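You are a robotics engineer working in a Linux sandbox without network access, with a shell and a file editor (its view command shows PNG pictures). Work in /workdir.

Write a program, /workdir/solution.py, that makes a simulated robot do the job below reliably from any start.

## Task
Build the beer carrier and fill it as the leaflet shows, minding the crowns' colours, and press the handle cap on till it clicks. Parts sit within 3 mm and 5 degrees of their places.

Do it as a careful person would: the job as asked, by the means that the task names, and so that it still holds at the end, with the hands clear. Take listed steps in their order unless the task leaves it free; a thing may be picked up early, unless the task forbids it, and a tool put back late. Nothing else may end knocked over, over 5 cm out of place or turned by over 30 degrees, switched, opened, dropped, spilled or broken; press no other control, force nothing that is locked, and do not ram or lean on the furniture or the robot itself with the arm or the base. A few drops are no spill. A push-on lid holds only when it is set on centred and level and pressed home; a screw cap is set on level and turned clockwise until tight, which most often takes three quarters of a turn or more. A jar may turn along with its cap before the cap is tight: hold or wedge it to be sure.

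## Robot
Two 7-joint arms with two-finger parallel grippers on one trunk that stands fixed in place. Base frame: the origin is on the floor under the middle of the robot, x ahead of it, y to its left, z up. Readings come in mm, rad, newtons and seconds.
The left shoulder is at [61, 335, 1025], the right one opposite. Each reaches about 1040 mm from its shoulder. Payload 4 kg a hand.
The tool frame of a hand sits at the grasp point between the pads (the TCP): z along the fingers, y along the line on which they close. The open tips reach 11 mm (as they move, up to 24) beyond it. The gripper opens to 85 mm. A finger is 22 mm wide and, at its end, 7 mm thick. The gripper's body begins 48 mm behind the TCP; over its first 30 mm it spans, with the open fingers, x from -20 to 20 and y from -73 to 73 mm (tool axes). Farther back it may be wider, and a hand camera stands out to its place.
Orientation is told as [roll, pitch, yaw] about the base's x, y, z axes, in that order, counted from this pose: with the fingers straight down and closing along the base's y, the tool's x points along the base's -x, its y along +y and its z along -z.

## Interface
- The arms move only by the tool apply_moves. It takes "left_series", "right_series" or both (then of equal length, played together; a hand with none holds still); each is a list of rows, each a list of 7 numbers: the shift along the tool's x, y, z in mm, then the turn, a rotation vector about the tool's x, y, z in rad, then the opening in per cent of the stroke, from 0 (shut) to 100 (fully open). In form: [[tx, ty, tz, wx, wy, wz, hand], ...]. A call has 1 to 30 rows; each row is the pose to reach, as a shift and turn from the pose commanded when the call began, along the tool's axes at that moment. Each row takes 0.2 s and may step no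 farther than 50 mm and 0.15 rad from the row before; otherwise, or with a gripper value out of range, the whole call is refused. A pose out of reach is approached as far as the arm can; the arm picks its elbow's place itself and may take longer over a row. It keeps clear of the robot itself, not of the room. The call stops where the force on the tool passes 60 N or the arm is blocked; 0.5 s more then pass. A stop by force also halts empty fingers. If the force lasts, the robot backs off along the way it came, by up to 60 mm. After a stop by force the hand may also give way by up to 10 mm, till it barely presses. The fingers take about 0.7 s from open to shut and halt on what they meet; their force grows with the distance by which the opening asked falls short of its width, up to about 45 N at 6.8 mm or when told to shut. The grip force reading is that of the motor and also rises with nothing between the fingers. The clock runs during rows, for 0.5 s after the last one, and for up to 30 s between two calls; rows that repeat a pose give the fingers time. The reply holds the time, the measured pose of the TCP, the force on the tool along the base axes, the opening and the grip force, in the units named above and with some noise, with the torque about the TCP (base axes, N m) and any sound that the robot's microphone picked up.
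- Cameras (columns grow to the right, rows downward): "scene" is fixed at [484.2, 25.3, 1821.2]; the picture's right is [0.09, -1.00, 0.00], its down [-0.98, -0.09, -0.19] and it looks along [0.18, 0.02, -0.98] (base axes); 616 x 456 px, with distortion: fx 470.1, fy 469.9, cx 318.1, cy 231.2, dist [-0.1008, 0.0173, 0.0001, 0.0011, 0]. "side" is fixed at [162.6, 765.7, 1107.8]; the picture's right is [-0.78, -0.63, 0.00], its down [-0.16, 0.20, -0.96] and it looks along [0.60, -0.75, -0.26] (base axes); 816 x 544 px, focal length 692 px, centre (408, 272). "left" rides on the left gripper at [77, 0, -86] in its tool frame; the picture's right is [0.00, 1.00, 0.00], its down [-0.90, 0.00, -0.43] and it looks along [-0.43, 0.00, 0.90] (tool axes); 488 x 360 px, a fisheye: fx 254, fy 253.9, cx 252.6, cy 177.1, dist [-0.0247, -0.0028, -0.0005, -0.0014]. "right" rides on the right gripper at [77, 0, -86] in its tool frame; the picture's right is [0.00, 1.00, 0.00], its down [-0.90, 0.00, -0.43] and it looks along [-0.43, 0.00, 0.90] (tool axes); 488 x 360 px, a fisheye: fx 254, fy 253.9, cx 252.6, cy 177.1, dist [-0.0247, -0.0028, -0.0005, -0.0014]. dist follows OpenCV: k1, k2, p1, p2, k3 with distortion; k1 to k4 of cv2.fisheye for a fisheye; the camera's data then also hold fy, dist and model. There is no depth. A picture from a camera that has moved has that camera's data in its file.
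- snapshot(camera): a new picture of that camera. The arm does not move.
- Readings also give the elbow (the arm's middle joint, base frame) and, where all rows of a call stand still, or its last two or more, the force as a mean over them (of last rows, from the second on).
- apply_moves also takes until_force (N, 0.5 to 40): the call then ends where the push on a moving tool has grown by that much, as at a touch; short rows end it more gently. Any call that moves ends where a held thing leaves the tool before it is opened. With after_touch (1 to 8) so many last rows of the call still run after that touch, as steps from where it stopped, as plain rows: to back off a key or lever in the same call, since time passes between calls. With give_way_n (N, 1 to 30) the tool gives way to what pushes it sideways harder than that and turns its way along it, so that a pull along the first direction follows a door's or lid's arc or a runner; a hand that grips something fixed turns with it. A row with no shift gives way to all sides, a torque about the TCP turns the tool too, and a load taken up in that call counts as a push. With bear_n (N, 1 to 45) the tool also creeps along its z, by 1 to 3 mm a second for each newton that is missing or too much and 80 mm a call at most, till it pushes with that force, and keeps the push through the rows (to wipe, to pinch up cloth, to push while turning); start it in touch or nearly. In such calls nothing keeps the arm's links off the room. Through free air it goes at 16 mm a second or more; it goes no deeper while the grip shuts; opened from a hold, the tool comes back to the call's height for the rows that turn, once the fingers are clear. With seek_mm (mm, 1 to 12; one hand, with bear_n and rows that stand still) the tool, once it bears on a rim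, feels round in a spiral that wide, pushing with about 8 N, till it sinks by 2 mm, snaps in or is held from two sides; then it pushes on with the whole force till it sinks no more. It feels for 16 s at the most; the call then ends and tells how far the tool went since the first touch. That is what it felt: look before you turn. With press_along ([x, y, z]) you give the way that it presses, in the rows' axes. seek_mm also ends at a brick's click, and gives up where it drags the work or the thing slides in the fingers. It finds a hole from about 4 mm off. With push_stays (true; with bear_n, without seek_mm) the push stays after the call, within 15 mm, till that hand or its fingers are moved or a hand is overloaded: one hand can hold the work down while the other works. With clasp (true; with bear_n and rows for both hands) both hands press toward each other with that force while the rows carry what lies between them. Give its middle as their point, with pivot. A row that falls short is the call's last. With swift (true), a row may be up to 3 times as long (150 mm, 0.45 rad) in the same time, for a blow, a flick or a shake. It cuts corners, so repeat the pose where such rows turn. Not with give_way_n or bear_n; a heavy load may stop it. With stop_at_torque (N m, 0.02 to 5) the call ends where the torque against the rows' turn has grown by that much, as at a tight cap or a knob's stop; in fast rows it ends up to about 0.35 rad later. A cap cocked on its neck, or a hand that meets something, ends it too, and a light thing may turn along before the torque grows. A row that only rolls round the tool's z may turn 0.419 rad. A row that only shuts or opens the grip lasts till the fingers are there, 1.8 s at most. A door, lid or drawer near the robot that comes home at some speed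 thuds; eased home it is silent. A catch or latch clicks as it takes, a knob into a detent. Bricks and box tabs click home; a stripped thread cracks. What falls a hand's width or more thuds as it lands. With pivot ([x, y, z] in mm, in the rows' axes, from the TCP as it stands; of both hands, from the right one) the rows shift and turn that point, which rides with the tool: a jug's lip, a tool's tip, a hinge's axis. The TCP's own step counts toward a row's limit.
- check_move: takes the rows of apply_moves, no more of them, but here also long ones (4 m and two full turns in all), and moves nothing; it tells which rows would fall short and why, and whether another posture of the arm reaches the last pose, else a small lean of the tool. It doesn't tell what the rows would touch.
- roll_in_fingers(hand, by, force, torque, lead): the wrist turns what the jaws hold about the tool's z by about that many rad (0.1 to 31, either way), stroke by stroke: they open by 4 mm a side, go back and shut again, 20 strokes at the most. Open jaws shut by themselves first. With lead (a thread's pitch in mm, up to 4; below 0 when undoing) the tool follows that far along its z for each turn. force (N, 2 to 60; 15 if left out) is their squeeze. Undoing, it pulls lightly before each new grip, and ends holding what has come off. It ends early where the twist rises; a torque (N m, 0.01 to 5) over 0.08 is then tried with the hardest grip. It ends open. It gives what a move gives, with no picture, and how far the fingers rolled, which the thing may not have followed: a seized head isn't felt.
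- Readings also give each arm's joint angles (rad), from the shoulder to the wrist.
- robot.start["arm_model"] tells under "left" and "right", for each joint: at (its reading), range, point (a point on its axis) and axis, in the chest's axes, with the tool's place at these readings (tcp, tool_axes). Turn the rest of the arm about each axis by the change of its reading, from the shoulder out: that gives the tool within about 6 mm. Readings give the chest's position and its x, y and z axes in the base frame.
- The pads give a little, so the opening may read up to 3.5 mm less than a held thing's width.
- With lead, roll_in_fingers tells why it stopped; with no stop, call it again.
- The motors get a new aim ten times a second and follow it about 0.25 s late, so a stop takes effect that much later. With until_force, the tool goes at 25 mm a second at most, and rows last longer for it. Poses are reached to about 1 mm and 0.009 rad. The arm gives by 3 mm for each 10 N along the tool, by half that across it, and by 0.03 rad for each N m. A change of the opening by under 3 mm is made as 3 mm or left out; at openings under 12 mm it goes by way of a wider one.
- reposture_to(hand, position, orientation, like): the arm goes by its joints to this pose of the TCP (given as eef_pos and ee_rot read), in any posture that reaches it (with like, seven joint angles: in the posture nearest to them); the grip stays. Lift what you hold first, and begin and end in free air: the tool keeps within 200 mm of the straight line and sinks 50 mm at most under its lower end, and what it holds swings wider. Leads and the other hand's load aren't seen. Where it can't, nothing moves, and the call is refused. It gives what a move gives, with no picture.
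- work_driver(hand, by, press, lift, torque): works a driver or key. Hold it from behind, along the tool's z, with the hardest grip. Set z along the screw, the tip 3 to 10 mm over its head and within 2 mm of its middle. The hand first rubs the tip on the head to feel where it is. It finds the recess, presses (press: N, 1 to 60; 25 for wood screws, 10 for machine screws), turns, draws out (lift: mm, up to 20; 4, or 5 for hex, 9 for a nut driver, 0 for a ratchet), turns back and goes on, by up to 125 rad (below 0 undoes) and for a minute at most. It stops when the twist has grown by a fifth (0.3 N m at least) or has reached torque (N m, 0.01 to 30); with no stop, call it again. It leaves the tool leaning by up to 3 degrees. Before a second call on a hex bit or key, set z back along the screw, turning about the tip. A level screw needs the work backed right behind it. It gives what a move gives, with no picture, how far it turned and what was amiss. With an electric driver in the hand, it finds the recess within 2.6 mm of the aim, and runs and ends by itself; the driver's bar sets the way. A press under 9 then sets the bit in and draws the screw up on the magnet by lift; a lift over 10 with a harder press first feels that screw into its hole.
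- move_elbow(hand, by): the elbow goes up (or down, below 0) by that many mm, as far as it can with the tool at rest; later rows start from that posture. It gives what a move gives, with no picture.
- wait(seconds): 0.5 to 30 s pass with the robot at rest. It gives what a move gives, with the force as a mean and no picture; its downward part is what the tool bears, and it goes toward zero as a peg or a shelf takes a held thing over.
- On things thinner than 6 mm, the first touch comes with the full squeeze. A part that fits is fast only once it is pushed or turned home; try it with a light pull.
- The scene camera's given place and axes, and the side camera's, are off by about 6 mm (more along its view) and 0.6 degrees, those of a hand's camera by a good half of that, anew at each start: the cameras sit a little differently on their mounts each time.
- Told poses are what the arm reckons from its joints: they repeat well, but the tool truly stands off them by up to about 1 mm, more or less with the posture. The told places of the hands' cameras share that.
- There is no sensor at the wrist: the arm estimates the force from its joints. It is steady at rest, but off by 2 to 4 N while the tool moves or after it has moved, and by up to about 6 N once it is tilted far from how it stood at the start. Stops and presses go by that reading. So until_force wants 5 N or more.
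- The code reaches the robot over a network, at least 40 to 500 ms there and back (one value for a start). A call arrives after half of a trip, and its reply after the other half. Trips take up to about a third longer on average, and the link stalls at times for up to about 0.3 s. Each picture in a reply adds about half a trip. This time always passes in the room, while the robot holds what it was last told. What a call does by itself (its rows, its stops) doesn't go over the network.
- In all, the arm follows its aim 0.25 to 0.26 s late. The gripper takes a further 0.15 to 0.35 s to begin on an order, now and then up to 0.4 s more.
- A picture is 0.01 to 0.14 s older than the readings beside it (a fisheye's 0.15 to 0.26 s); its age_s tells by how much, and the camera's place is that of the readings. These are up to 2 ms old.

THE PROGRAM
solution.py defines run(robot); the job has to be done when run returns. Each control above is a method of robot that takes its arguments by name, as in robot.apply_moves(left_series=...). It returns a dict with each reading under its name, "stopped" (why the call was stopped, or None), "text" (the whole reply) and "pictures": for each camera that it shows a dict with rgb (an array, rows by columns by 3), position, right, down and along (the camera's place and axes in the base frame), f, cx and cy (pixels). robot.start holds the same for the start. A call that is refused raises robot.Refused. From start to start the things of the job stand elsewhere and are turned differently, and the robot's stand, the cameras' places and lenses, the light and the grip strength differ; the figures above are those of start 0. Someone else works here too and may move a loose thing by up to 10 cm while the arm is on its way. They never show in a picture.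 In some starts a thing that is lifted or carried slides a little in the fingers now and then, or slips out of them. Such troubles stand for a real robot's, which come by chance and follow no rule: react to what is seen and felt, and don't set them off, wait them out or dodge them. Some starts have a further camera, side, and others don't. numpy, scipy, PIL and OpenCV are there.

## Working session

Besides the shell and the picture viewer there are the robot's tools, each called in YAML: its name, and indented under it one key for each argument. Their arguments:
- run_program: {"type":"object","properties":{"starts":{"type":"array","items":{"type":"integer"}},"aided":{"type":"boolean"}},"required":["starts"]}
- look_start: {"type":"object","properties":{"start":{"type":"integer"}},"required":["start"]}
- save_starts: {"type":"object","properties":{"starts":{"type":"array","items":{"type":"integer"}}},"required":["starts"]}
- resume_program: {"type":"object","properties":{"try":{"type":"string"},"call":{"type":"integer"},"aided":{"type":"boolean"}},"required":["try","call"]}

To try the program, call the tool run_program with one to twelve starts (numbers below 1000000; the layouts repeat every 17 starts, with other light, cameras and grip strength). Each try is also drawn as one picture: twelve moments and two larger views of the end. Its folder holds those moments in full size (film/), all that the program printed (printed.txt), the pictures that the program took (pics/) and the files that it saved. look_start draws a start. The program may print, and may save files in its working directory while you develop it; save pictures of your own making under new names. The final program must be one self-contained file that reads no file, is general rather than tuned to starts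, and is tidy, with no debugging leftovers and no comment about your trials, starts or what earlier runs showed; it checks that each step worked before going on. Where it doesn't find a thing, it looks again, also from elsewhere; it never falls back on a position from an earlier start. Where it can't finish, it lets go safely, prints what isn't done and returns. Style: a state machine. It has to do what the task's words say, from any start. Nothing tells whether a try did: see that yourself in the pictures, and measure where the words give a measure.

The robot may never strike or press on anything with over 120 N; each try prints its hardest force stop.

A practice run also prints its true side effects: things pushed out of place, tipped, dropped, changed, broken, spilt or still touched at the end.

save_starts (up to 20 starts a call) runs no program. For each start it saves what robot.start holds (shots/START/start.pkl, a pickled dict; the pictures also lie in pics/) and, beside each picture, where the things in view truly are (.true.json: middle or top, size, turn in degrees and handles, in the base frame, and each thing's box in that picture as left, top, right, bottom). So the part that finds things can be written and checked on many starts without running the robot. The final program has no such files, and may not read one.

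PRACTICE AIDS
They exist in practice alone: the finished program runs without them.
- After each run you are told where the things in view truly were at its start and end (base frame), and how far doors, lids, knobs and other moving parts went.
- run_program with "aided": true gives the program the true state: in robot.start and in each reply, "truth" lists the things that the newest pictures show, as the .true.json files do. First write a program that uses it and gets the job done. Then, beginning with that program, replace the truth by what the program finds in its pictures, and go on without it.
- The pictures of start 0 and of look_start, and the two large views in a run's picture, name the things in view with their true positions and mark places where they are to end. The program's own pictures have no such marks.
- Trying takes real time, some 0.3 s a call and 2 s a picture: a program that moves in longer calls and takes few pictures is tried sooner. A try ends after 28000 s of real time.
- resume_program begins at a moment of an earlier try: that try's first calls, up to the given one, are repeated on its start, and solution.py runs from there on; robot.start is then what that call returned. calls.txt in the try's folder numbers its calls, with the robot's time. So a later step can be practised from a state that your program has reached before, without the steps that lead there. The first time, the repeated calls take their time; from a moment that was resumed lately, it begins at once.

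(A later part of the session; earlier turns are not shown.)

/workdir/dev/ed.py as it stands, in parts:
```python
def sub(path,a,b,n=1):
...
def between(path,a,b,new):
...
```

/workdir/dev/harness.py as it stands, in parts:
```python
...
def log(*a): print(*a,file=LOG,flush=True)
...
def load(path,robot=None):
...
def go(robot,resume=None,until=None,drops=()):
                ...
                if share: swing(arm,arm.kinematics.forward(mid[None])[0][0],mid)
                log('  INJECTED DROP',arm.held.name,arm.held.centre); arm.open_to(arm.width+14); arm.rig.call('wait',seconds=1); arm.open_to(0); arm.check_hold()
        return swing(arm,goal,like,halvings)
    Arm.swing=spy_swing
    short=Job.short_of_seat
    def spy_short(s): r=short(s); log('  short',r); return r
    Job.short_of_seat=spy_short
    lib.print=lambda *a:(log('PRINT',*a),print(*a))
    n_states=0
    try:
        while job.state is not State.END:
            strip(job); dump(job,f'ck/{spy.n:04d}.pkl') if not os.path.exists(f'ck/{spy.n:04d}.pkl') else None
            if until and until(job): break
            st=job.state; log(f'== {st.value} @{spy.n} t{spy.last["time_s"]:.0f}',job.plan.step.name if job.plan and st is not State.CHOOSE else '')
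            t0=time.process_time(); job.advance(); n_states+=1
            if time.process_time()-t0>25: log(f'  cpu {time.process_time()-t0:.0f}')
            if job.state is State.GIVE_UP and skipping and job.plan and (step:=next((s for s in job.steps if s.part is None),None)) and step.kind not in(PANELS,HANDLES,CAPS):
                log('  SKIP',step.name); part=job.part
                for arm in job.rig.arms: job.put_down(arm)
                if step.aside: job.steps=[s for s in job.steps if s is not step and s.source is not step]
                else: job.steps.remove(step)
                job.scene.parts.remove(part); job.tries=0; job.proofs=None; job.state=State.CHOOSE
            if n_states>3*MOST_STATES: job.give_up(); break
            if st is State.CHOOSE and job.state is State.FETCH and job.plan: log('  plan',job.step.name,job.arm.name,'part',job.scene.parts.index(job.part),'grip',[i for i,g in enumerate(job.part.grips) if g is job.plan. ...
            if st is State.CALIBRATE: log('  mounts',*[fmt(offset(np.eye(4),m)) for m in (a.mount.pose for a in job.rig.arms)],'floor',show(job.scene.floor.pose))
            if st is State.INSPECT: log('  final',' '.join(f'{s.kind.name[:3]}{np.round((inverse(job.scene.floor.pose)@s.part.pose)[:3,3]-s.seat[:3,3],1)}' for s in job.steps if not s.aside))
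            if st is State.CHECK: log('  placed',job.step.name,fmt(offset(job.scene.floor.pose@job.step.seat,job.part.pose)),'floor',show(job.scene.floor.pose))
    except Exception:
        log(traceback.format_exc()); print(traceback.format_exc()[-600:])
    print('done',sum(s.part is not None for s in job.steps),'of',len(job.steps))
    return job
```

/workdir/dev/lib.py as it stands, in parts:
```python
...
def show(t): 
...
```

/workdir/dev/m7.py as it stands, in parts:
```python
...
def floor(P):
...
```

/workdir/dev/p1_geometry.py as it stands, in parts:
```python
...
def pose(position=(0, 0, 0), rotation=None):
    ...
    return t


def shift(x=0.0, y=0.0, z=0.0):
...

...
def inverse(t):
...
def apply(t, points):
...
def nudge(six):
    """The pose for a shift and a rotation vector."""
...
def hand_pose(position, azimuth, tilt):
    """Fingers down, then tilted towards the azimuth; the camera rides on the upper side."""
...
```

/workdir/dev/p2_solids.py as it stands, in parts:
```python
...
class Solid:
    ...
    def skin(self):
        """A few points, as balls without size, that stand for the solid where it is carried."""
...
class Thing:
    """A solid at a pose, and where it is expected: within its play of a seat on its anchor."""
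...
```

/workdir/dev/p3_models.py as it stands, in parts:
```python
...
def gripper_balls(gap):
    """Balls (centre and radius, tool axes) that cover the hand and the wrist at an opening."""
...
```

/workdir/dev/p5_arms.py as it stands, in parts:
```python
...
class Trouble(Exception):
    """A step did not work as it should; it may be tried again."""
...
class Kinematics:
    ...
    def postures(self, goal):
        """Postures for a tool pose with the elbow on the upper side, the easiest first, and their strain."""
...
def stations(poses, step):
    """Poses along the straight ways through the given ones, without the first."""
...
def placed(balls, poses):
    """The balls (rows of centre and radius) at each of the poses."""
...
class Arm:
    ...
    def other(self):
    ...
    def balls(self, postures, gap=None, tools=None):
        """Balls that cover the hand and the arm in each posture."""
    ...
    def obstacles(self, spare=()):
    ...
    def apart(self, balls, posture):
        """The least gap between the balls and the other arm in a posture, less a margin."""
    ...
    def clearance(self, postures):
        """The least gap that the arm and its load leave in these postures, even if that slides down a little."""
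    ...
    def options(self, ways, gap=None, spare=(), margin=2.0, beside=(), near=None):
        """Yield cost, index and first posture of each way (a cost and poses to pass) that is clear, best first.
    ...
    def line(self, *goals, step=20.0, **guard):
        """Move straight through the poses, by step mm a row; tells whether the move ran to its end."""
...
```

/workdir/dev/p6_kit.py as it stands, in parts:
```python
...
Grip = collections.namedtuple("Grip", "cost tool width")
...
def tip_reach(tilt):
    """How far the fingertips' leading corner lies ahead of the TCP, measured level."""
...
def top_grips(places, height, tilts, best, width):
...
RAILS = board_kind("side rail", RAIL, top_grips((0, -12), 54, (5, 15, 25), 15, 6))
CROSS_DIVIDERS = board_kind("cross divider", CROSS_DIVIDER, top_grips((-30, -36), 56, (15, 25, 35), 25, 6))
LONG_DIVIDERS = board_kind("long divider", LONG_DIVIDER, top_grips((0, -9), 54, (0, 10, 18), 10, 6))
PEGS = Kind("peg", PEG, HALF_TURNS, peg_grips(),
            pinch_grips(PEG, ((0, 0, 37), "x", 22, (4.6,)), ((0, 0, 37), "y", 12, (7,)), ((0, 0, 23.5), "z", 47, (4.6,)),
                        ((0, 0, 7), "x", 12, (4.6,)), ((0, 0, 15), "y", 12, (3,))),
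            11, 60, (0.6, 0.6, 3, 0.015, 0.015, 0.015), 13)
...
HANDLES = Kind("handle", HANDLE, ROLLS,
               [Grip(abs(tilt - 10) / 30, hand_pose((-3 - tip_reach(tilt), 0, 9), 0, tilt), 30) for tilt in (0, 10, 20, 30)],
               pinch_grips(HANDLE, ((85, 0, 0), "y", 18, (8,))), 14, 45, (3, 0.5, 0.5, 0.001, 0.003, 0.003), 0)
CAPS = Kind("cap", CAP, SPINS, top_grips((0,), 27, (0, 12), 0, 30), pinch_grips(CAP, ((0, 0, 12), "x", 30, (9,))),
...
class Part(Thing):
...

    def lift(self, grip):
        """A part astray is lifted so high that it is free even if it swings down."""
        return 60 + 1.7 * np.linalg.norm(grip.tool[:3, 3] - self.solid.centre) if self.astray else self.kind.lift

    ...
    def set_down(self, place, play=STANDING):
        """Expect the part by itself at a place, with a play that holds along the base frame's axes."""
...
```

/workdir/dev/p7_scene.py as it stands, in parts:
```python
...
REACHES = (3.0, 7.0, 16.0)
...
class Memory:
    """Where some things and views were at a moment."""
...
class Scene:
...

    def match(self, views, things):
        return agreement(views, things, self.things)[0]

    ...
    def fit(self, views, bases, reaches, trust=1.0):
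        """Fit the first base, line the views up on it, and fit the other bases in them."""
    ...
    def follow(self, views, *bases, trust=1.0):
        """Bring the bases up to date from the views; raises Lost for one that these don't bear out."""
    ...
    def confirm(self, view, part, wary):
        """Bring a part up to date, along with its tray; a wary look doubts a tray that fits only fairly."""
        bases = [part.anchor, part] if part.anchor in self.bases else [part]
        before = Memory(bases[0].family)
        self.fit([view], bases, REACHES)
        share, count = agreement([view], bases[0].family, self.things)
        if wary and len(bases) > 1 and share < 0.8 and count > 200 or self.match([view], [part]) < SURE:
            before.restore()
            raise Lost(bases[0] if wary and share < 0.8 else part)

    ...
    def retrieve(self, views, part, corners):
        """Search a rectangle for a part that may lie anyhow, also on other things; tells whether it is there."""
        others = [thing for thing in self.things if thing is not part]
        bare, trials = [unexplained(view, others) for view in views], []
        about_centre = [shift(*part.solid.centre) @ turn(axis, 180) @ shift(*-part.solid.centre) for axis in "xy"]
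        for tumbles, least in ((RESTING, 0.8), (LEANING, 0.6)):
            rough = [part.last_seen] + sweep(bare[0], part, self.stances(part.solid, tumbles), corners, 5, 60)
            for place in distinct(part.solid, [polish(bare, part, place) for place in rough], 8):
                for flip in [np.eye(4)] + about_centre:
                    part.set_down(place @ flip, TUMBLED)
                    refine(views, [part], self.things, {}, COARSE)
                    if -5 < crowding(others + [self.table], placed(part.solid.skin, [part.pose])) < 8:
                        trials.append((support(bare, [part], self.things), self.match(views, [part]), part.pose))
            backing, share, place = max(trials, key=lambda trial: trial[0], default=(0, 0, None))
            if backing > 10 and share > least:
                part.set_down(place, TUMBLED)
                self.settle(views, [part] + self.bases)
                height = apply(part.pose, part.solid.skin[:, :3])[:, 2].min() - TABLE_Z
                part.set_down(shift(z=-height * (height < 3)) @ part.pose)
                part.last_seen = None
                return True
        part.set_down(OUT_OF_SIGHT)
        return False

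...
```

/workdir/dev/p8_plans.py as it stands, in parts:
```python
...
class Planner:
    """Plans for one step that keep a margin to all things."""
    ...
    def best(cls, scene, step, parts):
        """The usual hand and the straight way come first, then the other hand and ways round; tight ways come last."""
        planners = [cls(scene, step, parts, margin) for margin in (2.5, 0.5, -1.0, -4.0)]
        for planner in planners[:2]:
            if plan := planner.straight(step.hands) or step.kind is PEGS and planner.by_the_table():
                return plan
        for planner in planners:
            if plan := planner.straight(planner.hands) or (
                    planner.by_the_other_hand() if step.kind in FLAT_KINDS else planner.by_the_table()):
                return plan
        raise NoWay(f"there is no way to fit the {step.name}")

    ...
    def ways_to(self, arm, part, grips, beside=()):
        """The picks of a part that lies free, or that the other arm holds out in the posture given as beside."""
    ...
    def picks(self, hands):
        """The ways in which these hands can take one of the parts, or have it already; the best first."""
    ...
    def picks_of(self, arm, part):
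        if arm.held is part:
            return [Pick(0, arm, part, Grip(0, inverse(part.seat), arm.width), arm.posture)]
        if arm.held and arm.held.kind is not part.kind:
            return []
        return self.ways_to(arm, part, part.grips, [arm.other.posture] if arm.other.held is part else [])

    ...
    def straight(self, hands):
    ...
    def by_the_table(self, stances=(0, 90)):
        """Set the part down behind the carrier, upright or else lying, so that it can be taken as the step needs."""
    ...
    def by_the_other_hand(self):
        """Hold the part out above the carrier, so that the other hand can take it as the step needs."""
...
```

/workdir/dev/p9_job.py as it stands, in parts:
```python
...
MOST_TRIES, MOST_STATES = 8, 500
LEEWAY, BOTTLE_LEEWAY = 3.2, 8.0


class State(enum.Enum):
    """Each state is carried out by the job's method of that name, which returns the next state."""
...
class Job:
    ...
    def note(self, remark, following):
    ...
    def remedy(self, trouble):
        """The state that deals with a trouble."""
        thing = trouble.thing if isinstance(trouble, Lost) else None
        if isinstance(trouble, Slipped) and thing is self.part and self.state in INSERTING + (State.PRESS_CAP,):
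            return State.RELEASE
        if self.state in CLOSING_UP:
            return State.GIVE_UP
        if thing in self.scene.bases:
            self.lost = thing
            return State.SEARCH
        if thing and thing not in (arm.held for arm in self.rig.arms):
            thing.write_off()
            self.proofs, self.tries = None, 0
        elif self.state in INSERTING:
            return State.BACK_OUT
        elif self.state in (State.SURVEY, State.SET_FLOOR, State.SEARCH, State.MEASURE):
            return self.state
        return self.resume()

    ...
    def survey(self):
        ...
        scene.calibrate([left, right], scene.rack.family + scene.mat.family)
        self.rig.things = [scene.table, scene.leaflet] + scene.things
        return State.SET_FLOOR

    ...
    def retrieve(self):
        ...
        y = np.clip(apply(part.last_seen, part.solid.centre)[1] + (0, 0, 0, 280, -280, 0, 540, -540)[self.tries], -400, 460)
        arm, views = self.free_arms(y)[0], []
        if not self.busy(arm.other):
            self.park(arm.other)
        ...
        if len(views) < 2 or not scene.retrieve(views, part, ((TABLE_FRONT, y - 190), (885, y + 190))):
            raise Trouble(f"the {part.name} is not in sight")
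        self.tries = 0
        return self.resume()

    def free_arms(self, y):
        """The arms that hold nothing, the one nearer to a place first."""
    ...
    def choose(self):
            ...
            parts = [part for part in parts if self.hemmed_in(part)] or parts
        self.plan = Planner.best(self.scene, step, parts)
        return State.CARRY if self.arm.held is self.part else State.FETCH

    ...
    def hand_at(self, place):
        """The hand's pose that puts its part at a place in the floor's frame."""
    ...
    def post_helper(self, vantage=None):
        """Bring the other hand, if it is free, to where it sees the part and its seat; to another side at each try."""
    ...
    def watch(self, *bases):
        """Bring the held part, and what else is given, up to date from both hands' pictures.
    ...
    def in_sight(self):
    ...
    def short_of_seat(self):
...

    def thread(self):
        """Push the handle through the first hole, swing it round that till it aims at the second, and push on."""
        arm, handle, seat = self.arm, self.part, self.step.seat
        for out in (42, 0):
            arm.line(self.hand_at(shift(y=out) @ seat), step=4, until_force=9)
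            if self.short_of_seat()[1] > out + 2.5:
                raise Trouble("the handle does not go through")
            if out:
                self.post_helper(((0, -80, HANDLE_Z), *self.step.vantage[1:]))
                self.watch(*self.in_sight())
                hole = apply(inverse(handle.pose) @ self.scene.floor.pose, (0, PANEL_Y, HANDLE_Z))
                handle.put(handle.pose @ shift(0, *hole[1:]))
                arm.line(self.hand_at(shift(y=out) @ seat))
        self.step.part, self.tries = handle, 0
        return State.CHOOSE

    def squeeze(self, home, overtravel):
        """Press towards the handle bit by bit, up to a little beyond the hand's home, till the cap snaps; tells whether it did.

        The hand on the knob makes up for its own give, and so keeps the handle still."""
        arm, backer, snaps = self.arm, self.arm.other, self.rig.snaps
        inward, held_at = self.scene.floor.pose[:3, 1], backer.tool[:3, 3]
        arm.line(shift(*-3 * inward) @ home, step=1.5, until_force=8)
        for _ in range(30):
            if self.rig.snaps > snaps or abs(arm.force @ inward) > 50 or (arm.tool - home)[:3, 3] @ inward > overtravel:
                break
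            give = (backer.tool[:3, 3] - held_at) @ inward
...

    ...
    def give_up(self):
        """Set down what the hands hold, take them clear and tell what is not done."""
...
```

View /workdir/v/a.png

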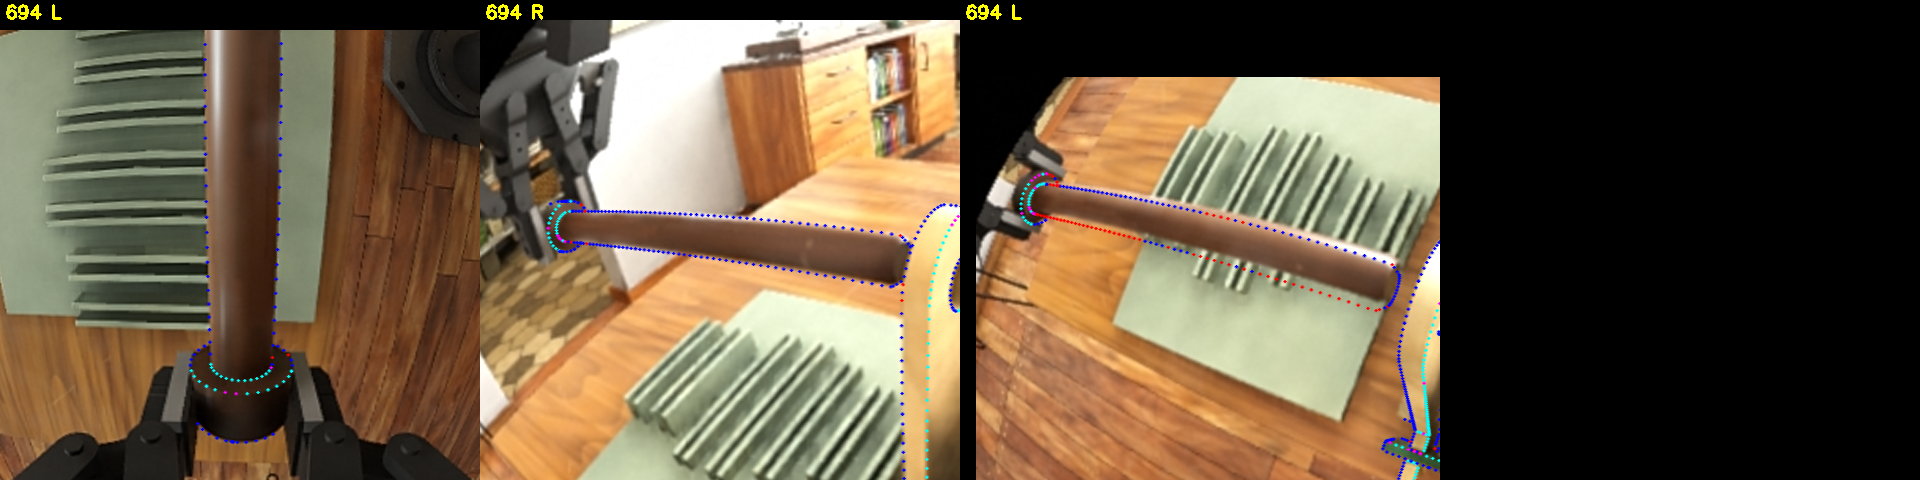

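```bash
cd /workdir/dev; cat wp.py; grep -h "plan " /workdir/runs/015_*/log.txt | grep -v "margin 2.5" | sed 's/cost.*//;s/part [0-9]*//' | sort | uniq -c | sort -rn | head -20; cat > w2.py <<'E'
from harness import *
j=load(sys.argv[1]); sc=j.scene
step=next(s for s in j.steps if s.part is None); used=[s.part for s in j.steps]
parts=[p for p in sc.parts if p.kind is step.kind and p not in used and p.colour==step.colour]
print(step.name,show(sc.floor.pose),[show(p.pose) for p in parts])
for arm in j.rig.arms:
  for part in parts[:1]:
    for gi,grip in enumerate(part.kind.grips):
        gap=grip.width+part.kind.slack; hand=gripper_balls(round(gap)); things=arm.obstacles([part])
        for nm,ways in (('pick',part.ways(grip)),('put',step.ways(sc.floor,inverse(grip.tool)))):
            out=[]
            for c,poses in ways[:2]:
                path=np.array([poses[0]]+stations(poses,12.))
                r,t=min((t.clearance(placed(hand,path)),t.name) for t in things)
                ps=arm.kinematics.postures(poses[0])[0]; ok=[q for q in (arm.follow(p,path) for p in ps) if q is not None]
                best=max([min((t.clearance(arm.balls(q,gap,path)),t.name) for t in things) for q in ok],default=(0,'unreach'))
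                out.append(f'{r:.1f} {t} / {best[0]:.1f} {best[1]}')
            print(arm.name,gi,nm,' || '.join(out))
E
OMP_NUM_THREADS=1 python w2.py /workdir/runs/015_start37/ck/0355.pkl
```

```text
from harness import *
job=load(sys.argv[1]); sc=job.scene; part=[p for p in sc.parts if p.astray][0]; print(part.name,show(part.pose),part.centre)
for arm in job.rig.arms:
    for i,g in enumerate(part.grips):
        ws=[w for w in part.ways(g) if w[1][0][2,2]<-0.3]
        if ws and i%2==len(part.kind.grips)%2: print(arm.name[0],i,round(g.width),np.round(ws[0][1][0][:3,2],2),why(arm,ws,g.width+part.kind.slack,[part],-1))
      8   plan handle left  grip [0] margin 0.5 
      2   plan left cross divider, held out left  grip [19] margin -4.0 
      1   plan left cross divider, held out right  grip [87] margin -4.0 
      1   plan left cross divider, held out left  grip [0] margin 0.5 
      1   plan left cross divider left  grip [1] margin 0.5 
      1   plan handle left  grip [0] margin -4.0 
      1   plan far right peg right  grip [0] margin 0.5 
left cross divider [603.38  20.33 740.24] rpy [ 0.07 -0.01 -0.06] ['[735.06 198.2  748.76] rpy [ 0.05 -0.04  2.7 ]']
left 0 pick 6.1 side rail / 6.1 side rail || 17.6 rack / 0.0 unreach
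left 0 put -1.2 end panel / -1.2 end panel || -1.2 end panel / 0.0 unreach
left 1 pick -0.4 side rail / -0.4 side rail || 17.6 rack / 0.0 unreach
left 1 put 4.1 end panel / 4.1 end panel || 3.9 end panel / 0.0 unreach
left 2 pick -2.1 side rail / -2.1 side rail || 18.3 rack / 0.0 unreach
left 2 put 6.7 side rail / 6.7 side rail || 6.5 side rail / 0.0 unreach
left 3 pick 2.4 side rail / 2.4 side rail || 17.6 rack / 0.0 unreach
left 3 put 0.2 end panel / 0.2 end panel || 0.0 end panel / 0.0 unreach
left 4 pick -1.3 side rail / -1.3 side rail || 17.6 rack / 0.0 unreach
left 4 put 7.6 end panel / 7.6 end panel || 7.4 end panel / 0.0 unreach
left 5 pick -1.0 side rail / -1.0 side rail || 18.3 rack / 0.0 unreach
left 5 put 4.8 side rail / 4.8 side rail || 4.5 side rail / 0.0 unreach
right 0 pick 6.1 side rail / 0.0 unreach || 17.6 rack / 0.0 unreach
right 0 put -1.2 end panel / -1.2 end panel || -1.2 end panel / 0.0 unreach
right 1 pick -0.4 side rail / 0.0 unreach || 17.6 rack / 0.0 unreach
right 1 put 4.1 end panel / 4.1 end panel || 3.9 end panel / 0.0 unreach
right 2 pick -2.1 side rail / -2.1 side rail || 18.3 rack / 0.0 unreach
right 2 put 6.7 side rail / 6.7 side rail || 6.5 side rail / 0.0 unreach
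right 3 pick 2.4 side rail / 0.0 unreach || 17.6 rack / 0.0 unreach
right 3 put 0.2 end panel / 0.2 end panel || 0.0 end panel / 0.0 unreach
right 4 pick -1.3 side rail / 0.0 unreach || 17.6 rack / 0.0 unreach
right 4 put 7.6 end panel / 7.6 end panel || 7.4 end panel / 0.0 unreach
right 5 pick -1.0 side rail / -1.0 side rail || 18.3 rack / 0.0 unreach
right 5 put 4.8 side rail / 4.8 side rail || 4.5 side rail / 0.0 unreach
```

```bash
cd /workdir/dev; cat > w3.py <<'E'
from harness import *
j=load('/workdir/runs/015_start37/ck/0365.pkl'); sc=j.scene; part=j.part; L,R=j.rig.arms
step=next(s for s in j.steps if s.part is None)
print(show(part.pose),show(sc.floor.pose@j.step.seat),L.posture)
for m in (2.5,.5,-1,-4):
    p=Planner(sc,step,[part],m); print(m,[(k.arm.name,round(k.cost,1)) for k in p.picks(BOTH)],p.straight(BOTH) is not None)
p=Planner(sc,step,[part],.5); plan=p.by_the_other_hand(); print(show(sc.floor.pose@plan.step.seat))
for c,i,q in list(L.options(plan.step.ways(sc.floor,part.seat),22,[part],.5))[:3]: print(c,q)
print([len(p.ways_to(R,part,[g],[L.posture])) for g in part.kind.grips],[len(p.ways_to(R,part,[g],[q])) for g in part.kind.grips])
for g in part.kind.grips:
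  for c,poses in part.ways(g,True):
    path=np.array([poses[0]]+stations(poses,12.)); hand=placed(gripper_balls(22),path)
    print(min((round(t.clearance(hand),1),t.name) for t in R.obstacles([part])),round(R.apart(hand,L.posture),1),end=' ; ')
E
OMP_NUM_THREADS=1 python w3.py
```

```text
[ 660.08    6.08 1081.92] rpy [  45.94   10.39 -139.3 ] [ 660.31    5.97 1082.12] rpy [  45.99   10.55 -139.27] [-0.13  0.5  -0.52  1.3  -0.39  0.85  2.53]
2.5 [('left', 0)] False
0.5 [('left', 0)] False
-1 [('left', 0)] False
-4 [('left', 0)] True
[ 660.35    6.   1082.13] rpy [  46.01   10.61 -139.2 ]
0.2105643199735147 [-0.11  0.49 -0.49  1.3  -0.41  0.85  2.55]
0.37602939666848445 [ 0.18  0.45 -0.    1.32 -0.73  0.95  2.74]
0.6519951400721423 [-0.31  0.59 -0.89  1.3  -0.05  0.8   2.3 ]
[0, 0, 0, 0, 0, 0] [0, 0, 0, 0, 0, 0]
(30.0, 'bottle') -119.2 ; (30.0, 'bottle') -54.0 ; (30.0, 'bottle') -77.9 ; (30.0, 'bottle') -31.2 ; (30.0, 'bottle') -79.6 ; (30.0, 'bottle') -43.7 ; (30.0, 'bottle') -118.3 ; (30.0, 'bottle') -48.1 ; (30.0, 'bottle') -72.3 ; (30.0, 'bottle') -36.8 ; (30.0, 'bottle') -82.0 ; (30.0, 'bottle') -42.0 ; 
```

```bash
cd /workdir/runs; for s in 32 35; do echo "### $s"; grep -B14 -A12 "PRINT lower" 015_start$s/log.txt | grep -vE "TRUTH|repos" | cut -c1-215; done; grep -B9 -A12 "PRINT thread" 015_start35/log.txt | grep -vE "TRUTH|repos" | cut -c1-215
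```

```text
### 32
== carry @282 t764 far side rail
== align @284 t772 far side rail
  #285 apply l t774 [682.3  18.3 902.8] F [1.4, 2.2, 0.1] M [-0.28, 0.15, 0.03] gap 6.0 rows 6 [-7.  -0.  26.1] {'until_force': 10} 
  FIT 0291_39 floor moved [0.2 1.1 -0.4 | -0.0 -0.0 0.2] 0.97/206 0.90/391 ; side rail moved [-0.7 1.1 3.7 | -0.5 0.9 0.2] 0.98/62 0.98/93 cpu 1.2
  err floor [ 0.5  0.  -0.6] ; side rail [ 0.8  0.1 -0.3]
  #292 apply l t795 [683.4  19.5 906.8] F [2.2, 1.0, -1.7] M [-0.13, 0.27, -0.09] gap 6.0 rows 1 [-0.7 -1.1 -3.8] {'until_force': 10} 
== lower @292 t795 far side rail
  #293 apply l t800 [684.2  20.6 865.9] F [2.0, 3.7, -2.3] M [-0.49, 0.3, 0.05] gap 6.0 rows 29 [-17.4   0.5  69.3] {'until_force': 10} STOP stopped in row 21 (left hand): the force on the tool changed by as much as
  short [ 1.15  0.   27.29]
PRINT lower: the side rail does not go down into its seat
== back_out @293 t800 far side rail
  #294 apply l t805 [683.6  19.6 934.6] F [1.0, -0.2, -2.5] M [-0.09, 0.06, 0.03] gap 6.0 rows 15 [ 16.5  -0.5 -65.7] {'until_force': 25} 
== carry @294 t805 far side rail
== align @295 t806 far side rail
  FIT 0299_40 floor moved [-0.1 -0.8 -0.1 | 0.0 0.0 -0.0] 0.93/234 0.89/400 ; side rail moved [-0.6 0.1 0.2 | 0.0 1.1 0.1] 1.00/61 0.93/147 cpu 1.3
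  err floor [ 0.7  0.8 -0.5] ; side rail [ 1.5  0.  -0.4]
  #300 apply l t814 [683.4  18.8 933.8] F [1.6, 2.6, -2.5] M [-0.4, 0.13, 0.02] gap 6.0 rows 1 [1.4 0.  0.1] {'until_force': 10} 
  #301 apply l t816 [683.5  18.5 906.6] F [0.2, 1.0, 0.2] M [-0.14, -0.03, 0.21] gap 6.0 rows 6 [-6.1  0.2 26.3] {'until_force': 10} 
  FIT 0304_41 floor moved [0.4 0.2 0.3 | 0.0 -0.0 -0.1] 0.95/205 0.89/401 ; side rail moved [0.7 -0.0 -0.5 | -0.1 0.2 -0.2] 1.00/61 0.97/108 cpu 1.3
  err floor [ 0.3  0.6 -0.8] ; side rail [ 1.8  0.5 -1.4]
### 35
  #281 apply l t675 [696.4 341.4 803.1] F [0.5, 0.7, 0.3] M [0.1, -0.25, 0.12] gap 6.0 rows 2 [0. 0. 0.]  
  #282 apply l t679 [696.4 341.1 879. ] F [-0.2, -1.1, -0.9] M [-0.03, -0.27, -0.07] gap 6.0 rows 10 [ 19.3   0.3 -72.5] {'until_force': 30} 
== carry @282 t679 far side rail
== align @284 t686 far side rail
  #285 apply l t688 [662.8  30.6 901.6] F [-1.2, -1.1, -0.1] M [-0.08, -0.39, 0.09] gap 6.0 rows 6 [-7.1  0.  26. ] {'until_force': 10} 
  FIT 0289_40 floor moved [-0.6 -1.2 0.8 | 0.1 -0.0 0.2] 0.88/205 0.92/426 ; side rail moved [-3.7 0.2 12.2 | -0.3 0.6 0.3] 0.97/62 0.92/95 cpu 2.0
  err floor [ 0.3  0.5 -1.1] ; side rail [-0.2  0.5 -1.4]
  #290 apply l t698 [662.1  28.3 915.2] F [-0.6, 0.2, -0.3] M [-0.21, -0.27, -0.08] gap 6.0 rows 3 [  5.2   0.5 -12.7] {'until_force': 10} 
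== lower @290 t698 far side rail
  #291 apply l t703 [661.7  29.4 872.6] F [-1.6, 0.2, -0.2] M [-0.14, -0.36, 0.05] gap 6.0 rows 29 [-18.2   0.3  69.1] {'until_force': 10} STOP stopped in row 21 (left hand): the force on the tool changed by as much
  short [-0.36  0.52 25.38]
PRINT lower: the side rail does not go down into its seat
== back_out @291 t703 far side rail
  #292 apply l t707 [661.8  29.2 943.5] F [-0.1, 0.1, -0.8] M [-0.3, -0.31, -0.2] gap 6.0 rows 15 [ 17.7  -0.3 -67.3] {'until_force': 25} 
== carry @292 t707 far side rail
== align @293 t709 far side rail
  FIT 0297_41 floor moved [0.2 -0.7 -0.3 | -0.0 0.0 0.0] 0.93/239 0.95/425 ; side rail moved [0.5 0.0 1.3 | 0.4 1.5 -0.1] 0.92/64 0.94/127 cpu 0.4
  err floor [ 0.1  1.2 -0.7] ; side rail [0.3 0.9 0.3]
  #298 apply l t714 [661.6  28.5 942.3] F [-0.9, -0.9, -0.3] M [-0.03, -0.36, 0.01] gap 6.0 rows 1 [ 0.3 -0.3 -0.7] {'until_force': 10} 
  #299 apply l t716 [662.2  28.3 915.3] F [-0.7, -1.1, 1.1] M [0.04, -0.4, 0.21] gap 6.0 rows 6 [-6.2 -0.  26.3] {'until_force': 10} 
  FIT 0302_42 floor moved [-0.2 -0.1 0.2 | 0.0 0.0 0.1] 0.92/211 0.93/427 ; side rail moved [-0.7 -0.1 -0.9 | 0.0 0.3 0.1] 0.95/64 0.94/95 cpu 1.4
  err floor [ 0.3  1.3 -0.9] ; side rail [-0.1  0.9 -0.2]
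  #616 apply l t1726 [595.1 188.1 972.7] F [1.2, 0.2, -0.1] M [-0.18, 0.08, 0.14] gap 29.6 rows 21 [82.8  0.1  0.1] {'until_force': 9} 
  short [-0.05 41.88 -0.96]
  FIT 0621_83 floor moved [0.1 0.5 -0.8 | -0.1 0.1 0.1] 0.91/312 0.91/855 ; handle moved [0.9 0.2 -1.2 | -0.1 -0.5 0.0] 0.93/58 0.90/134 cpu 7.0
  err floor [-0.1  1.4 -0.2]
  #622 apply l t1766 [594.6 189.9 972.3] F [0.5, 0.1, 0.2] M [-0.08, -0.09, 0.17] gap 29.6 rows 1 [-2.   0.1  1.5]  
  #623 apply l t1769 [595.7 164.6 971.4] F [-0.4, 2.8, 1.2] M [0.13, -0.22, 0.02] gap 29.6 rows 11 [42.   0.   0.4] {'until_force': 9} STOP stopped in row 11 (left hand): the force on the tool changed by as much as 
  short [ 0.8  16.42 -0.74]
PRINT thread: the handle does not go through
== back_out @623 t1769 handle
  #624 apply l t1776 [595.3 311.  971.6] F [0.3, -0.9, 1.0] M [0.04, -0.37, 0.05] gap 29.6 rows 30 [-147.7   -0.1   -1.4] {'until_force': 25} 
  #625 apply l t1780 [594.9 389.5 971.8] F [0.6, 0.1, -0.7] M [0.01, -0.2, 0.05] gap 29.6 rows 16 [-78.8  -0.1  -0.8] {'until_force': 25} 
== carry @625 t1780 handle
== align @626 t1781 handle
  FIT 0634_84 floor moved [-0.3 -0.3 0.7 | 0.0 -0.0 -0.1] 0.00/0 0.89/974 0.90/1038 ; handle moved [-0.5 0.4 -0.6 | -0.1 -0.3 0.1] 0.93/67 0.95/156 0.93/152 cpu 9.4
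  err floor [ 0.2  0.7 -0.9]
  #635 apply l t1819 [595.3 390.7 971.7] F [0.4, 1.4, 0.4] M [-0.18, -0.25, 0.08] gap 29.2 rows 1 [ 0.8 -0.6 -0.2] {'until_force': 10} 
```

```bash
cd /workdir/dev; grep -nE "HANDLE|^PANEL|circle" p3_models.py; python - <<'E'
from ed import *
# planner
between('p8_plans.py','        for planner in planners[:2]:','        for planner in planners:','''        for planner in planners[:3]:
            if plan := planner.straight(step.hands) or step.kind is PEGS and planner.by_the_table():
                return plan
''')
sub('p8_plans.py','''        return self.ways_to(arm, part, part.grips, [arm.other.posture] if arm.other.held is part else [])''','''        if arm.other.held is part:
            return self.ways_to(arm, part, part.kind.grips + part.kind.pinches, [arm.other.posture])
        return self.ways_to(arm, part, part.grips)''')
sub('p6_kit.py','top_grips((-30, -36), 56, (15, 25, 35), 25, 6)','top_grips((-30, -36), 56, (15, 18, 21, 25, 35), 25, 6)')
E
cat ed.py; sed -n 14,36p p8_plans.py
```

```text
6:PANEL_Y, RAIL_X, CROSS_Y, BOARD_Z, HANDLE_Z = 101.2, 67.1, 33.1, 40.0, 222.0
24:    crown = [(25 * math.cos(a), HANDLE_Z + 25 * math.sin(a)) for a in np.radians(np.linspace(12.5, 90, 8))[:-1]]
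26:    half = [(85, 0), (85, 100)] + slot + [(52, 100)] + crown + [(0, HANDLE_Z + 25)]
28:    return Solid([Prism(mirrored(half), -4.5, 4.5, ALONG_Y, holes + [circle(9.5, 0, HANDLE_Z)])])
65:              Prism(circle(40, corners=12), -150, -98), Prism(circle(48, corners=12), -350, -150)]
91:PANEL = panel_solid()
98:HANDLE = Solid([Turned([(0, -22), (11, -22), (15, -18), (15, 0), (9, 0), (9, 225.5), (6.5, 229), (0, 229)], ALONG_X)])
def sub(path,a,b,n=1):
    s=open(path).read(); assert s.count(a)>=1,(path,a); open(path,'w').write(s.replace(a,b,n))
def between(path,a,b,new):
    s=open(path).read(); i=s.index(a); j=s.index(b,i) if b else len(s); open(path,'w').write(s[:i]+new+s[j:])

class Planner:
    """Plans for one step that keep a margin to all things."""

    def __init__(self, scene, step, parts, margin):
        self.scene, self.step, self.parts, self.margin = scene, step, parts, margin
        self.arms, self.picked = scene.rig.arms, {}

    @classmethod
    def best(cls, scene, step, parts):
        """The usual hand and the straight way come first, then the other hand and ways round; tight ways come last."""
        planners = [cls(scene, step, parts, margin) for margin in (2.5, 0.5, -1.0, -4.0)]
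        for planner in planners[:3]:
            if plan := planner.straight(step.hands) or step.kind is PEGS and planner.by_the_table():
                return plan
        for planner in planners:
            if plan := planner.straight(planner.hands) or (
                    planner.by_the_other_hand() if step.kind in FLAT_KINDS else planner.by_the_table()):
                return plan
        raise NoWay(f"there is no way to fit the {step.name}")

    @property
    def hands(self):
```

```bash
cd /workdir/dev; for s in 33 32; do n=$(grep -B1 "plan handle left" /workdir/runs/015_start$s/log.txt | grep -o "@[0-9]*" | head -1 | tr -d @); sed -i 's/for c,poses in ways\[:2\]:/for c,poses in sorted(ways,key=lambda w:w[1][0][2,2])[:7:2] if len(ways)>2 else ways:/' w2.py; OMP_NUM_THREADS=1 python w2.py /workdir/runs/015_start$s/ck/0$n.pkl | grep -v "^right"; done
```

```text
handle [604.22  16.37 740.34] rpy [ 0.04  0.01 -0.38] ['[ 579.35 -179.44  770.42] rpy [ -0.01  -0.01 -87.71]']
left 0 pick 6.5 mat / 0.0 unreach || 1.4 mat / 0.0 unreach || -3.0 mat / 0.0 unreach || -6.5 mat / 0.0 unreach
left 0 put 2.1 end panel / 2.1 end panel || 2.1 end panel / 2.1 end panel || 2.1 end panel / 0.0 unreach || 2.1 end panel / 0.0 unreach
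left 1 pick -19.4 end panel / -19.4 end panel || -20.1 end panel / 0.0 unreach || -19.6 end panel / 0.0 unreach || -16.4 end panel / 0.0 unreach
left 1 put 2.7 end panel / 2.7 end panel || 2.7 end panel / 2.7 end panel || 2.7 end panel / 0.0 unreach || 2.7 end panel / 0.0 unreach
left 2 pick -46.0 end panel / -46.0 end panel || -52.4 end panel / -52.4 end panel || -38.2 end panel / 0.0 unreach || -24.5 bottle / 0.0 unreach
left 2 put 3.1 end panel / 3.1 end panel || 3.1 end panel / 3.1 end panel || 3.1 end panel / 0.0 unreach || 3.1 end panel / 0.0 unreach
left 3 pick -46.2 end panel / -46.2 end panel || -45.6 end panel / -45.6 end panel || -50.8 bottle / -50.8 bottle || -44.1 end panel / 0.0 unreach
left 3 put 3.4 end panel / 3.4 end panel || 3.4 end panel / 3.4 end panel || 3.4 end panel / 0.0 unreach || 3.4 end panel / 0.0 unreach
handle [615.79   2.46 741.28] rpy [-0.01 -0.01  3.04] ['[ 588.41 -167.73  773.04] rpy [ -0.06  -0.02 -93.5 ]']
left 0 pick -16.4 end panel / 0.0 unreach || -14.2 end panel / 0.0 unreach || -11.7 end panel / 0.0 unreach || -9.4 end panel / 0.0 unreach
left 0 put 2.1 end panel / 2.1 end panel || 2.1 end panel / 2.1 end panel || 2.1 end panel / 2.1 end panel || 2.1 end panel / 2.1 end panel
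left 1 pick -37.1 end panel / -37.1 end panel || -36.8 end panel / 0.0 unreach || -25.1 end panel / 0.0 unreach || -15.1 end panel / 0.0 unreach
left 1 put 2.7 end panel / 2.7 end panel || 2.7 end panel / 2.7 end panel || 2.7 end panel / 2.7 end panel || 2.7 end panel / 2.7 end panel
left 2 pick -46.5 end panel / -46.5 end panel || -46.2 end panel / -46.2 end panel || -46.0 end panel / 0.0 unreach || -37.8 bottle / 0.0 unreach
left 2 put 3.2 end panel / 3.2 end panel || 3.2 end panel / 3.2 end panel || 3.2 end panel / 3.2 end panel || 3.2 end panel / 3.2 end panel
left 3 pick -52.7 bottle / -52.7 bottle || -38.1 bottle / -38.1 bottle || -54.6 bottle / 0.0 unreach || -43.0 bottle / 0.0 unreach
left 3 put 3.5 end panel / 3.5 end panel || 3.5 end panel / 3.5 end panel || 3.5 end panel / 3.5 end panel || 3.5 end panel / 3.5 end panel
```

```bash
cd /workdir/dev; python - <<'E'
from ed import *
sub('p6_kit.py','''               [Grip(abs(tilt - 10) / 30, hand_pose((-3 - tip_reach(tilt), 0, 9), 0, tilt), 30) for tilt in (0, 10, 20, 30)],
''','''               [Grip(cost, hand_pose((x, 0, 9), 0, tilt), 30)
                for cost, x, tilt in ((0.3, -14.6, 0), (0, -17.7, 10), (0.3, -20.9, 20), (1.5, -17.5, -9))],
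''')
# thread
between('p9_job.py','    def thread(self):','    def squeeze(','''    def thread(self):
        """Push the handle through the first hole, swing it round that till it aims at the second, and push on."""
        handle = self.part
        self.feel_through(228, 42, lambda y, z: shift(0, y, z))
        self.post_helper(((0, -80, HANDLE_Z), *self.step.vantage[1:]))
        self.watch(*self.in_sight())
        hole = apply(inverse(handle.pose) @ self.scene.floor.pose, (0, PANEL_Y, HANDLE_Z))
        handle.put(handle.pose @ shift(0, *hole[1:]))
        self.feel_through(26, 0, lambda y, z: shift(x=25) @ nudge((0, 0, 0, 0, -z / 204, y / 204)) @ shift(x=-25))
        self.step.part, self.tries = handle, 0
        return State.CHOOSE

    def feel_through(self, start, end, error):
        """Push the handle in from so far out to so far out; where its tip meets the panel, try a little to each side."""
        arm, handle, hold = self.arm, self.part, self.part.seat
        before, after = (shift(y=out) @ self.step.seat for out in (start, end))
        for y, z in FEELERS:
            handle.put(arm.tool @ hold @ error(y, z))
            arm.line(self.hand_at(before), self.hand_at(after), step=4, until_force=9)
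            if self.short_of_seat()[1] < end + 2.5:
                return
            arm.line(self.hand_at(before), step=8)
        handle.put(arm.tool @ hold)
        raise Trouble("the handle does not go through")

''')
sub('p9_job.py','LEEWAY, BOTTLE_LEEWAY = 3.2, 8.0\n','''LEEWAY, BOTTLE_LEEWAY = 3.2, 8.0
FEELERS = ((0, 0), (3.5, 0), (-3.5, 0), (0, 3.5), (0, -3.5), (4, 4), (-4, 4), (4, -4), (-4, -4))
''')
# slips and ghosts
sub('p9_job.py','''        if thing and thing not in (arm.held for arm in self.rig.arms):
''','''        if isinstance(trouble, Slipped) and self.state is State.FETCH and thing is self.part and not thing.astray:
            thing.set_down(self.origin)
        elif thing and thing not in (arm.held for arm in self.rig.arms):
''')
sub('p9_job.py','''        self.rig.things = [scene.table, scene.leaflet] + scene.things
''','''        self.rig.things = scene.obstacles
''')
sub('p9_job.py','''        arm, views = self.free_arms(y)[0], []
''','''        arm, views, self.rig.things = self.free_arms(y)[0], [], scene.obstacles
''')
sub('p9_job.py','''            raise Trouble(f"the {part.name} is not in sight")
        self.tries = 0
''','''            raise Trouble(f"the {part.name} is not in sight")
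        self.tries, self.rig.things = 0, scene.obstacles
''')
sub('p7_scene.py','''    def match(self, views, things):''','''    @property
    def obstacles(self):
        """All that the arms keep clear of; a missing part may stand right under where it was last."""
        ghosts = [Thing(part.name, part.solid, shift(z=TABLE_Z + 8 - part.lowest(part.last_seen)) @ part.last_seen)
                  for part in self.missing]
        return [self.table, self.leaflet] + self.things + ghosts

    def match(self, views, things):''')
sub('p7_scene.py','height = apply(part.pose, part.solid.skin[:, :3])[:, 2].min() - TABLE_Z','height = part.lowest(part.pose) - TABLE_Z')
sub('p6_kit.py','''    def lift(self, grip):''','''    def lowest(self, place):
        return apply(place, self.solid.skin[:, :3])[:, 2].min()

    def lift(self, grip):''')
sub('p7_scene.py','''        before = Memory(bases[0].family)
        self.fit([view], bases, REACHES)''','''        before = Memory(bases[0].family)
        part.hints = [part.pose @ shift(x=along) for along in (-40, -32, -24, 24, 32, 40) if part.anchor is self.rack]
        self.fit([view], bases, REACHES)''')
sub('p9_job.py','''        self.plan = Planner.best(self.scene, step, parts)
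''','''        offered = self.plan and isinstance(self.step, Offer)
        self.plan = Planner.best(self.scene, step, parts)
        if offered and isinstance(self.step, Offer) and self.arm.held is self.part:
            return self.note(f"the {self.part.name} is held out anew", State.CARRY)
''')
E
grep -n "def nudge" -A6 p1_geometry.py; grep -n "def hand_pose" -A8 p*.py; python - <<'E'
import math
for t in (0,10,20): print(-3-(22*math.sin(math.radians(t))+11*math.cos(math.radians(t))))
E
for s in 33 32; do n=$(grep -B1 "plan handle left" /workdir/runs/015_start$s/log.txt | grep -o "@[0-9]*" | head -1 | tr -d @);  OMP_NUM_THREADS=1 python w2.py /workdir/runs/015_start$s/ck/0$n.pkl | grep -v "^right"|cut -c1-120; done;  OMP_NUM_THREADS=1 python w2.py /workdir/runs/015_start37/ck/0355.pkl | grep "^left [0-4]" | cut -c1-60
```

```text
35:def nudge(six):
36-    """The pose for a shift and a rotation vector."""
37-    return pose(six[:3], Rotation.from_rotvec(six[3:]).as_matrix())
38-
39-
40-def offset(a, b):
41-    """Shift and rotation vector that lead from pose a to pose b, in a's axes."""
p1_geometry.py:75:def hand_pose(position, azimuth, tilt):
p1_geometry.py-76-    """Fingers down, then tilted towards the azimuth; the camera rides on the upper side."""
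p1_geometry.py-77-    return upright(position, azimuth) @ turn("y", -tilt) @ turn("x", 180)
p1_geometry.py-78-
p1_geometry.py-79-
p1_geometry.py-80-def looking(target, distance, azimuth, tilt, above=12.0):
p1_geometry.py-81-    """The hand's pose from which its camera has the target so many degrees above the picture's middle."""
p1_geometry.py-82-    hand = hand_pose((0, 0, 0), azimuth, tilt)
p1_geometry.py-83-    sight = (hand @ turn("y", above - EYE_SLANT))[:3, 2]
-14.0
-17.653145191806757
-20.861061981809705
handle [604.22  16.37 740.34] rpy [ 0.04  0.01 -0.38] ['[ 579.35 -179.44  770.42] rpy [ -0.01  -0.01 -87.71]']
left 0 pick 6.5 mat / 0.0 unreach || 1.4 mat / 0.0 unreach || -3.0 mat / 0.0 unreach || -6.5 mat / 0.0 unreach
left 0 put 2.7 end panel / 2.7 end panel || 2.7 end panel / 2.7 end panel || 2.7 end panel / 0.0 unreach || 2.7 end pane
left 1 pick -19.5 end panel / -19.5 end panel || -20.1 end panel / 0.0 unreach || -19.6 end panel / 0.0 unreach || -16.4
left 1 put 2.7 end panel / 2.7 end panel || 2.7 end panel / 2.7 end panel || 2.8 end panel / 0.0 unreach || 2.8 end pane
left 2 pick -46.1 end panel / -46.1 end panel || -52.5 end panel / -52.5 end panel || -38.3 end panel / 0.0 unreach || -
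left 2 put 3.1 end panel / 3.1 end panel || 3.1 end panel / 3.1 end panel || 3.2 end panel / 0.0 unreach || 3.2 end pane
left 3 pick 5.6 mat / 0.0 unreach || 0.5 mat / 0.0 unreach || -3.8 mat / 0.0 unreach || -7.2 mat / 0.0 unreach
left 3 put 5.5 end panel / 5.5 end panel || 5.5 end panel / 0.0 unreach || 5.6 end panel / 0.0 unreach || 5.2 end panel 
handle [615.79   2.46 741.28] rpy [-0.01 -0.01  3.04] ['[ 588.41 -167.73  773.04] rpy [ -0.06  -0.02 -93.5 ]']
left 0 pick -16.9 end panel / 0.0 unreach || -14.8 end panel / 0.0 unreach || -12.3 end panel / 0.0 unreach || -10.0 end
left 0 put 2.7 end panel / 2.7 end panel || 2.7 end panel / 2.7 end panel || 2.7 end panel / 2.7 end panel || 2.7 end pa
left 1 pick -37.1 end panel / -37.1 end panel || -36.8 end panel / 0.0 unreach || -25.2 end panel / 0.0 unreach || -15.1
left 1 put 2.8 end panel / 2.8 end panel || 2.8 end panel / 2.8 end panel || 2.8 end panel / 2.8 end panel || 2.8 end pa
left 2 pick -46.5 end panel / -46.5 end panel || -46.2 end panel / -46.2 end panel || -46.1 end panel / 0.0 unreach || -
left 2 put 3.2 end panel / 3.2 end panel || 3.2 end panel / 3.2 end panel || 3.2 end panel / 3.2 end panel || 3.2 end pa
left 3 pick -5.1 end panel / 0.0 unreach || -2.7 end panel / 0.0 unreach || -2.1 mat / 0.0 unreach || -5.5 mat / 0.0 unr
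left 3 put 5.6 end panel / 5.6 end panel || 5.6 end panel / 5.6 end panel || 5.4 end panel / 5.4 end panel || 5.1 end pa
left 0 pick 6.1 side rail / 6.1 side rail || 17.6 rack / 0.0
left 0 put -1.2 end panel / -1.2 end panel || -1.2 end panel
left 1 pick 3.9 side rail / 3.9 side rail || 17.6 rack / 0.0
left 1 put -0.9 end panel / -0.9 end panel || -1.0 end panel
left 2 pick 1.8 side rail / 1.8 side rail || 17.6 rack / 0.0
left 2 put 0.7 end panel / 0.7 end panel || 0.6 end panel / 
left 3 pick -0.4 side rail / -0.4 side rail || 17.6 rack / 0
left 3 put 4.1 end panel / 4.1 end panel || 3.9 end panel / 
left 4 pick -2.1 side rail / -2.1 side rail || 18.3 rack / 0
left 4 put 6.7 side rail / 6.7 side rail || 6.5 side rail / 
```

```bash
cd /workdir/dev; python - <<'E'
from ed import *
sub('p9_job.py','f"the {self.part.name} is held out anew"','f"the {self.part.name} has yet to change hands"')
sub('harness.py',"if n_states>3*MOST_STATES: job.give_up(); break","if n_states>MOST_STATES or time.time()-began>6000: log('HARNESS STOP'); job.give_up(); break")
sub('harness.py',"    n_states=0\n","    n_states=0; began=time.time()\n")
E
(OMP_NUM_THREADS=1 timeout 500 python dry.py q 3 2>&1 | tail -12) & (OMP_NUM_THREADS=1 timeout 500 python dry.py q 15 2>&1 | tail -12); wait
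```

```text
handle cap                 r part18 grip0 cost 1.6 m2.5 | fetch 2x 5s cpu0.4 carry 2x 5s cpu0.3 len 317 off 0 top 962 inspect 5x 17s cpu0.4
start 3 done 21 of 21 transit 712s cpu 70s calls 444
handle cap                 r part18 grip0 cost 1.6 m2.5 | fetch 2x 5s cpu0.4 carry 2x 5s cpu0.3 len 313 off 0 top 962 inspect 5x 17s cpu0.4
start 15 done 21 of 21 transit 705s cpu 82s calls 450
```

```bash
cd /workdir; cat > dev/memlog.sh <<'E'
while true; do echo "$(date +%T) $(free -m | awk '/Mem/{print $7}') $(ps -eo rss,comm --sort=-rss | awk '/python/{printf "%d ",$1/1024}')"; sleep 20; done
E
nohup timeout 7000 bash dev/memlog.sh > /tmp/mem.log 2>&1 &
```

```text
(no output)
```

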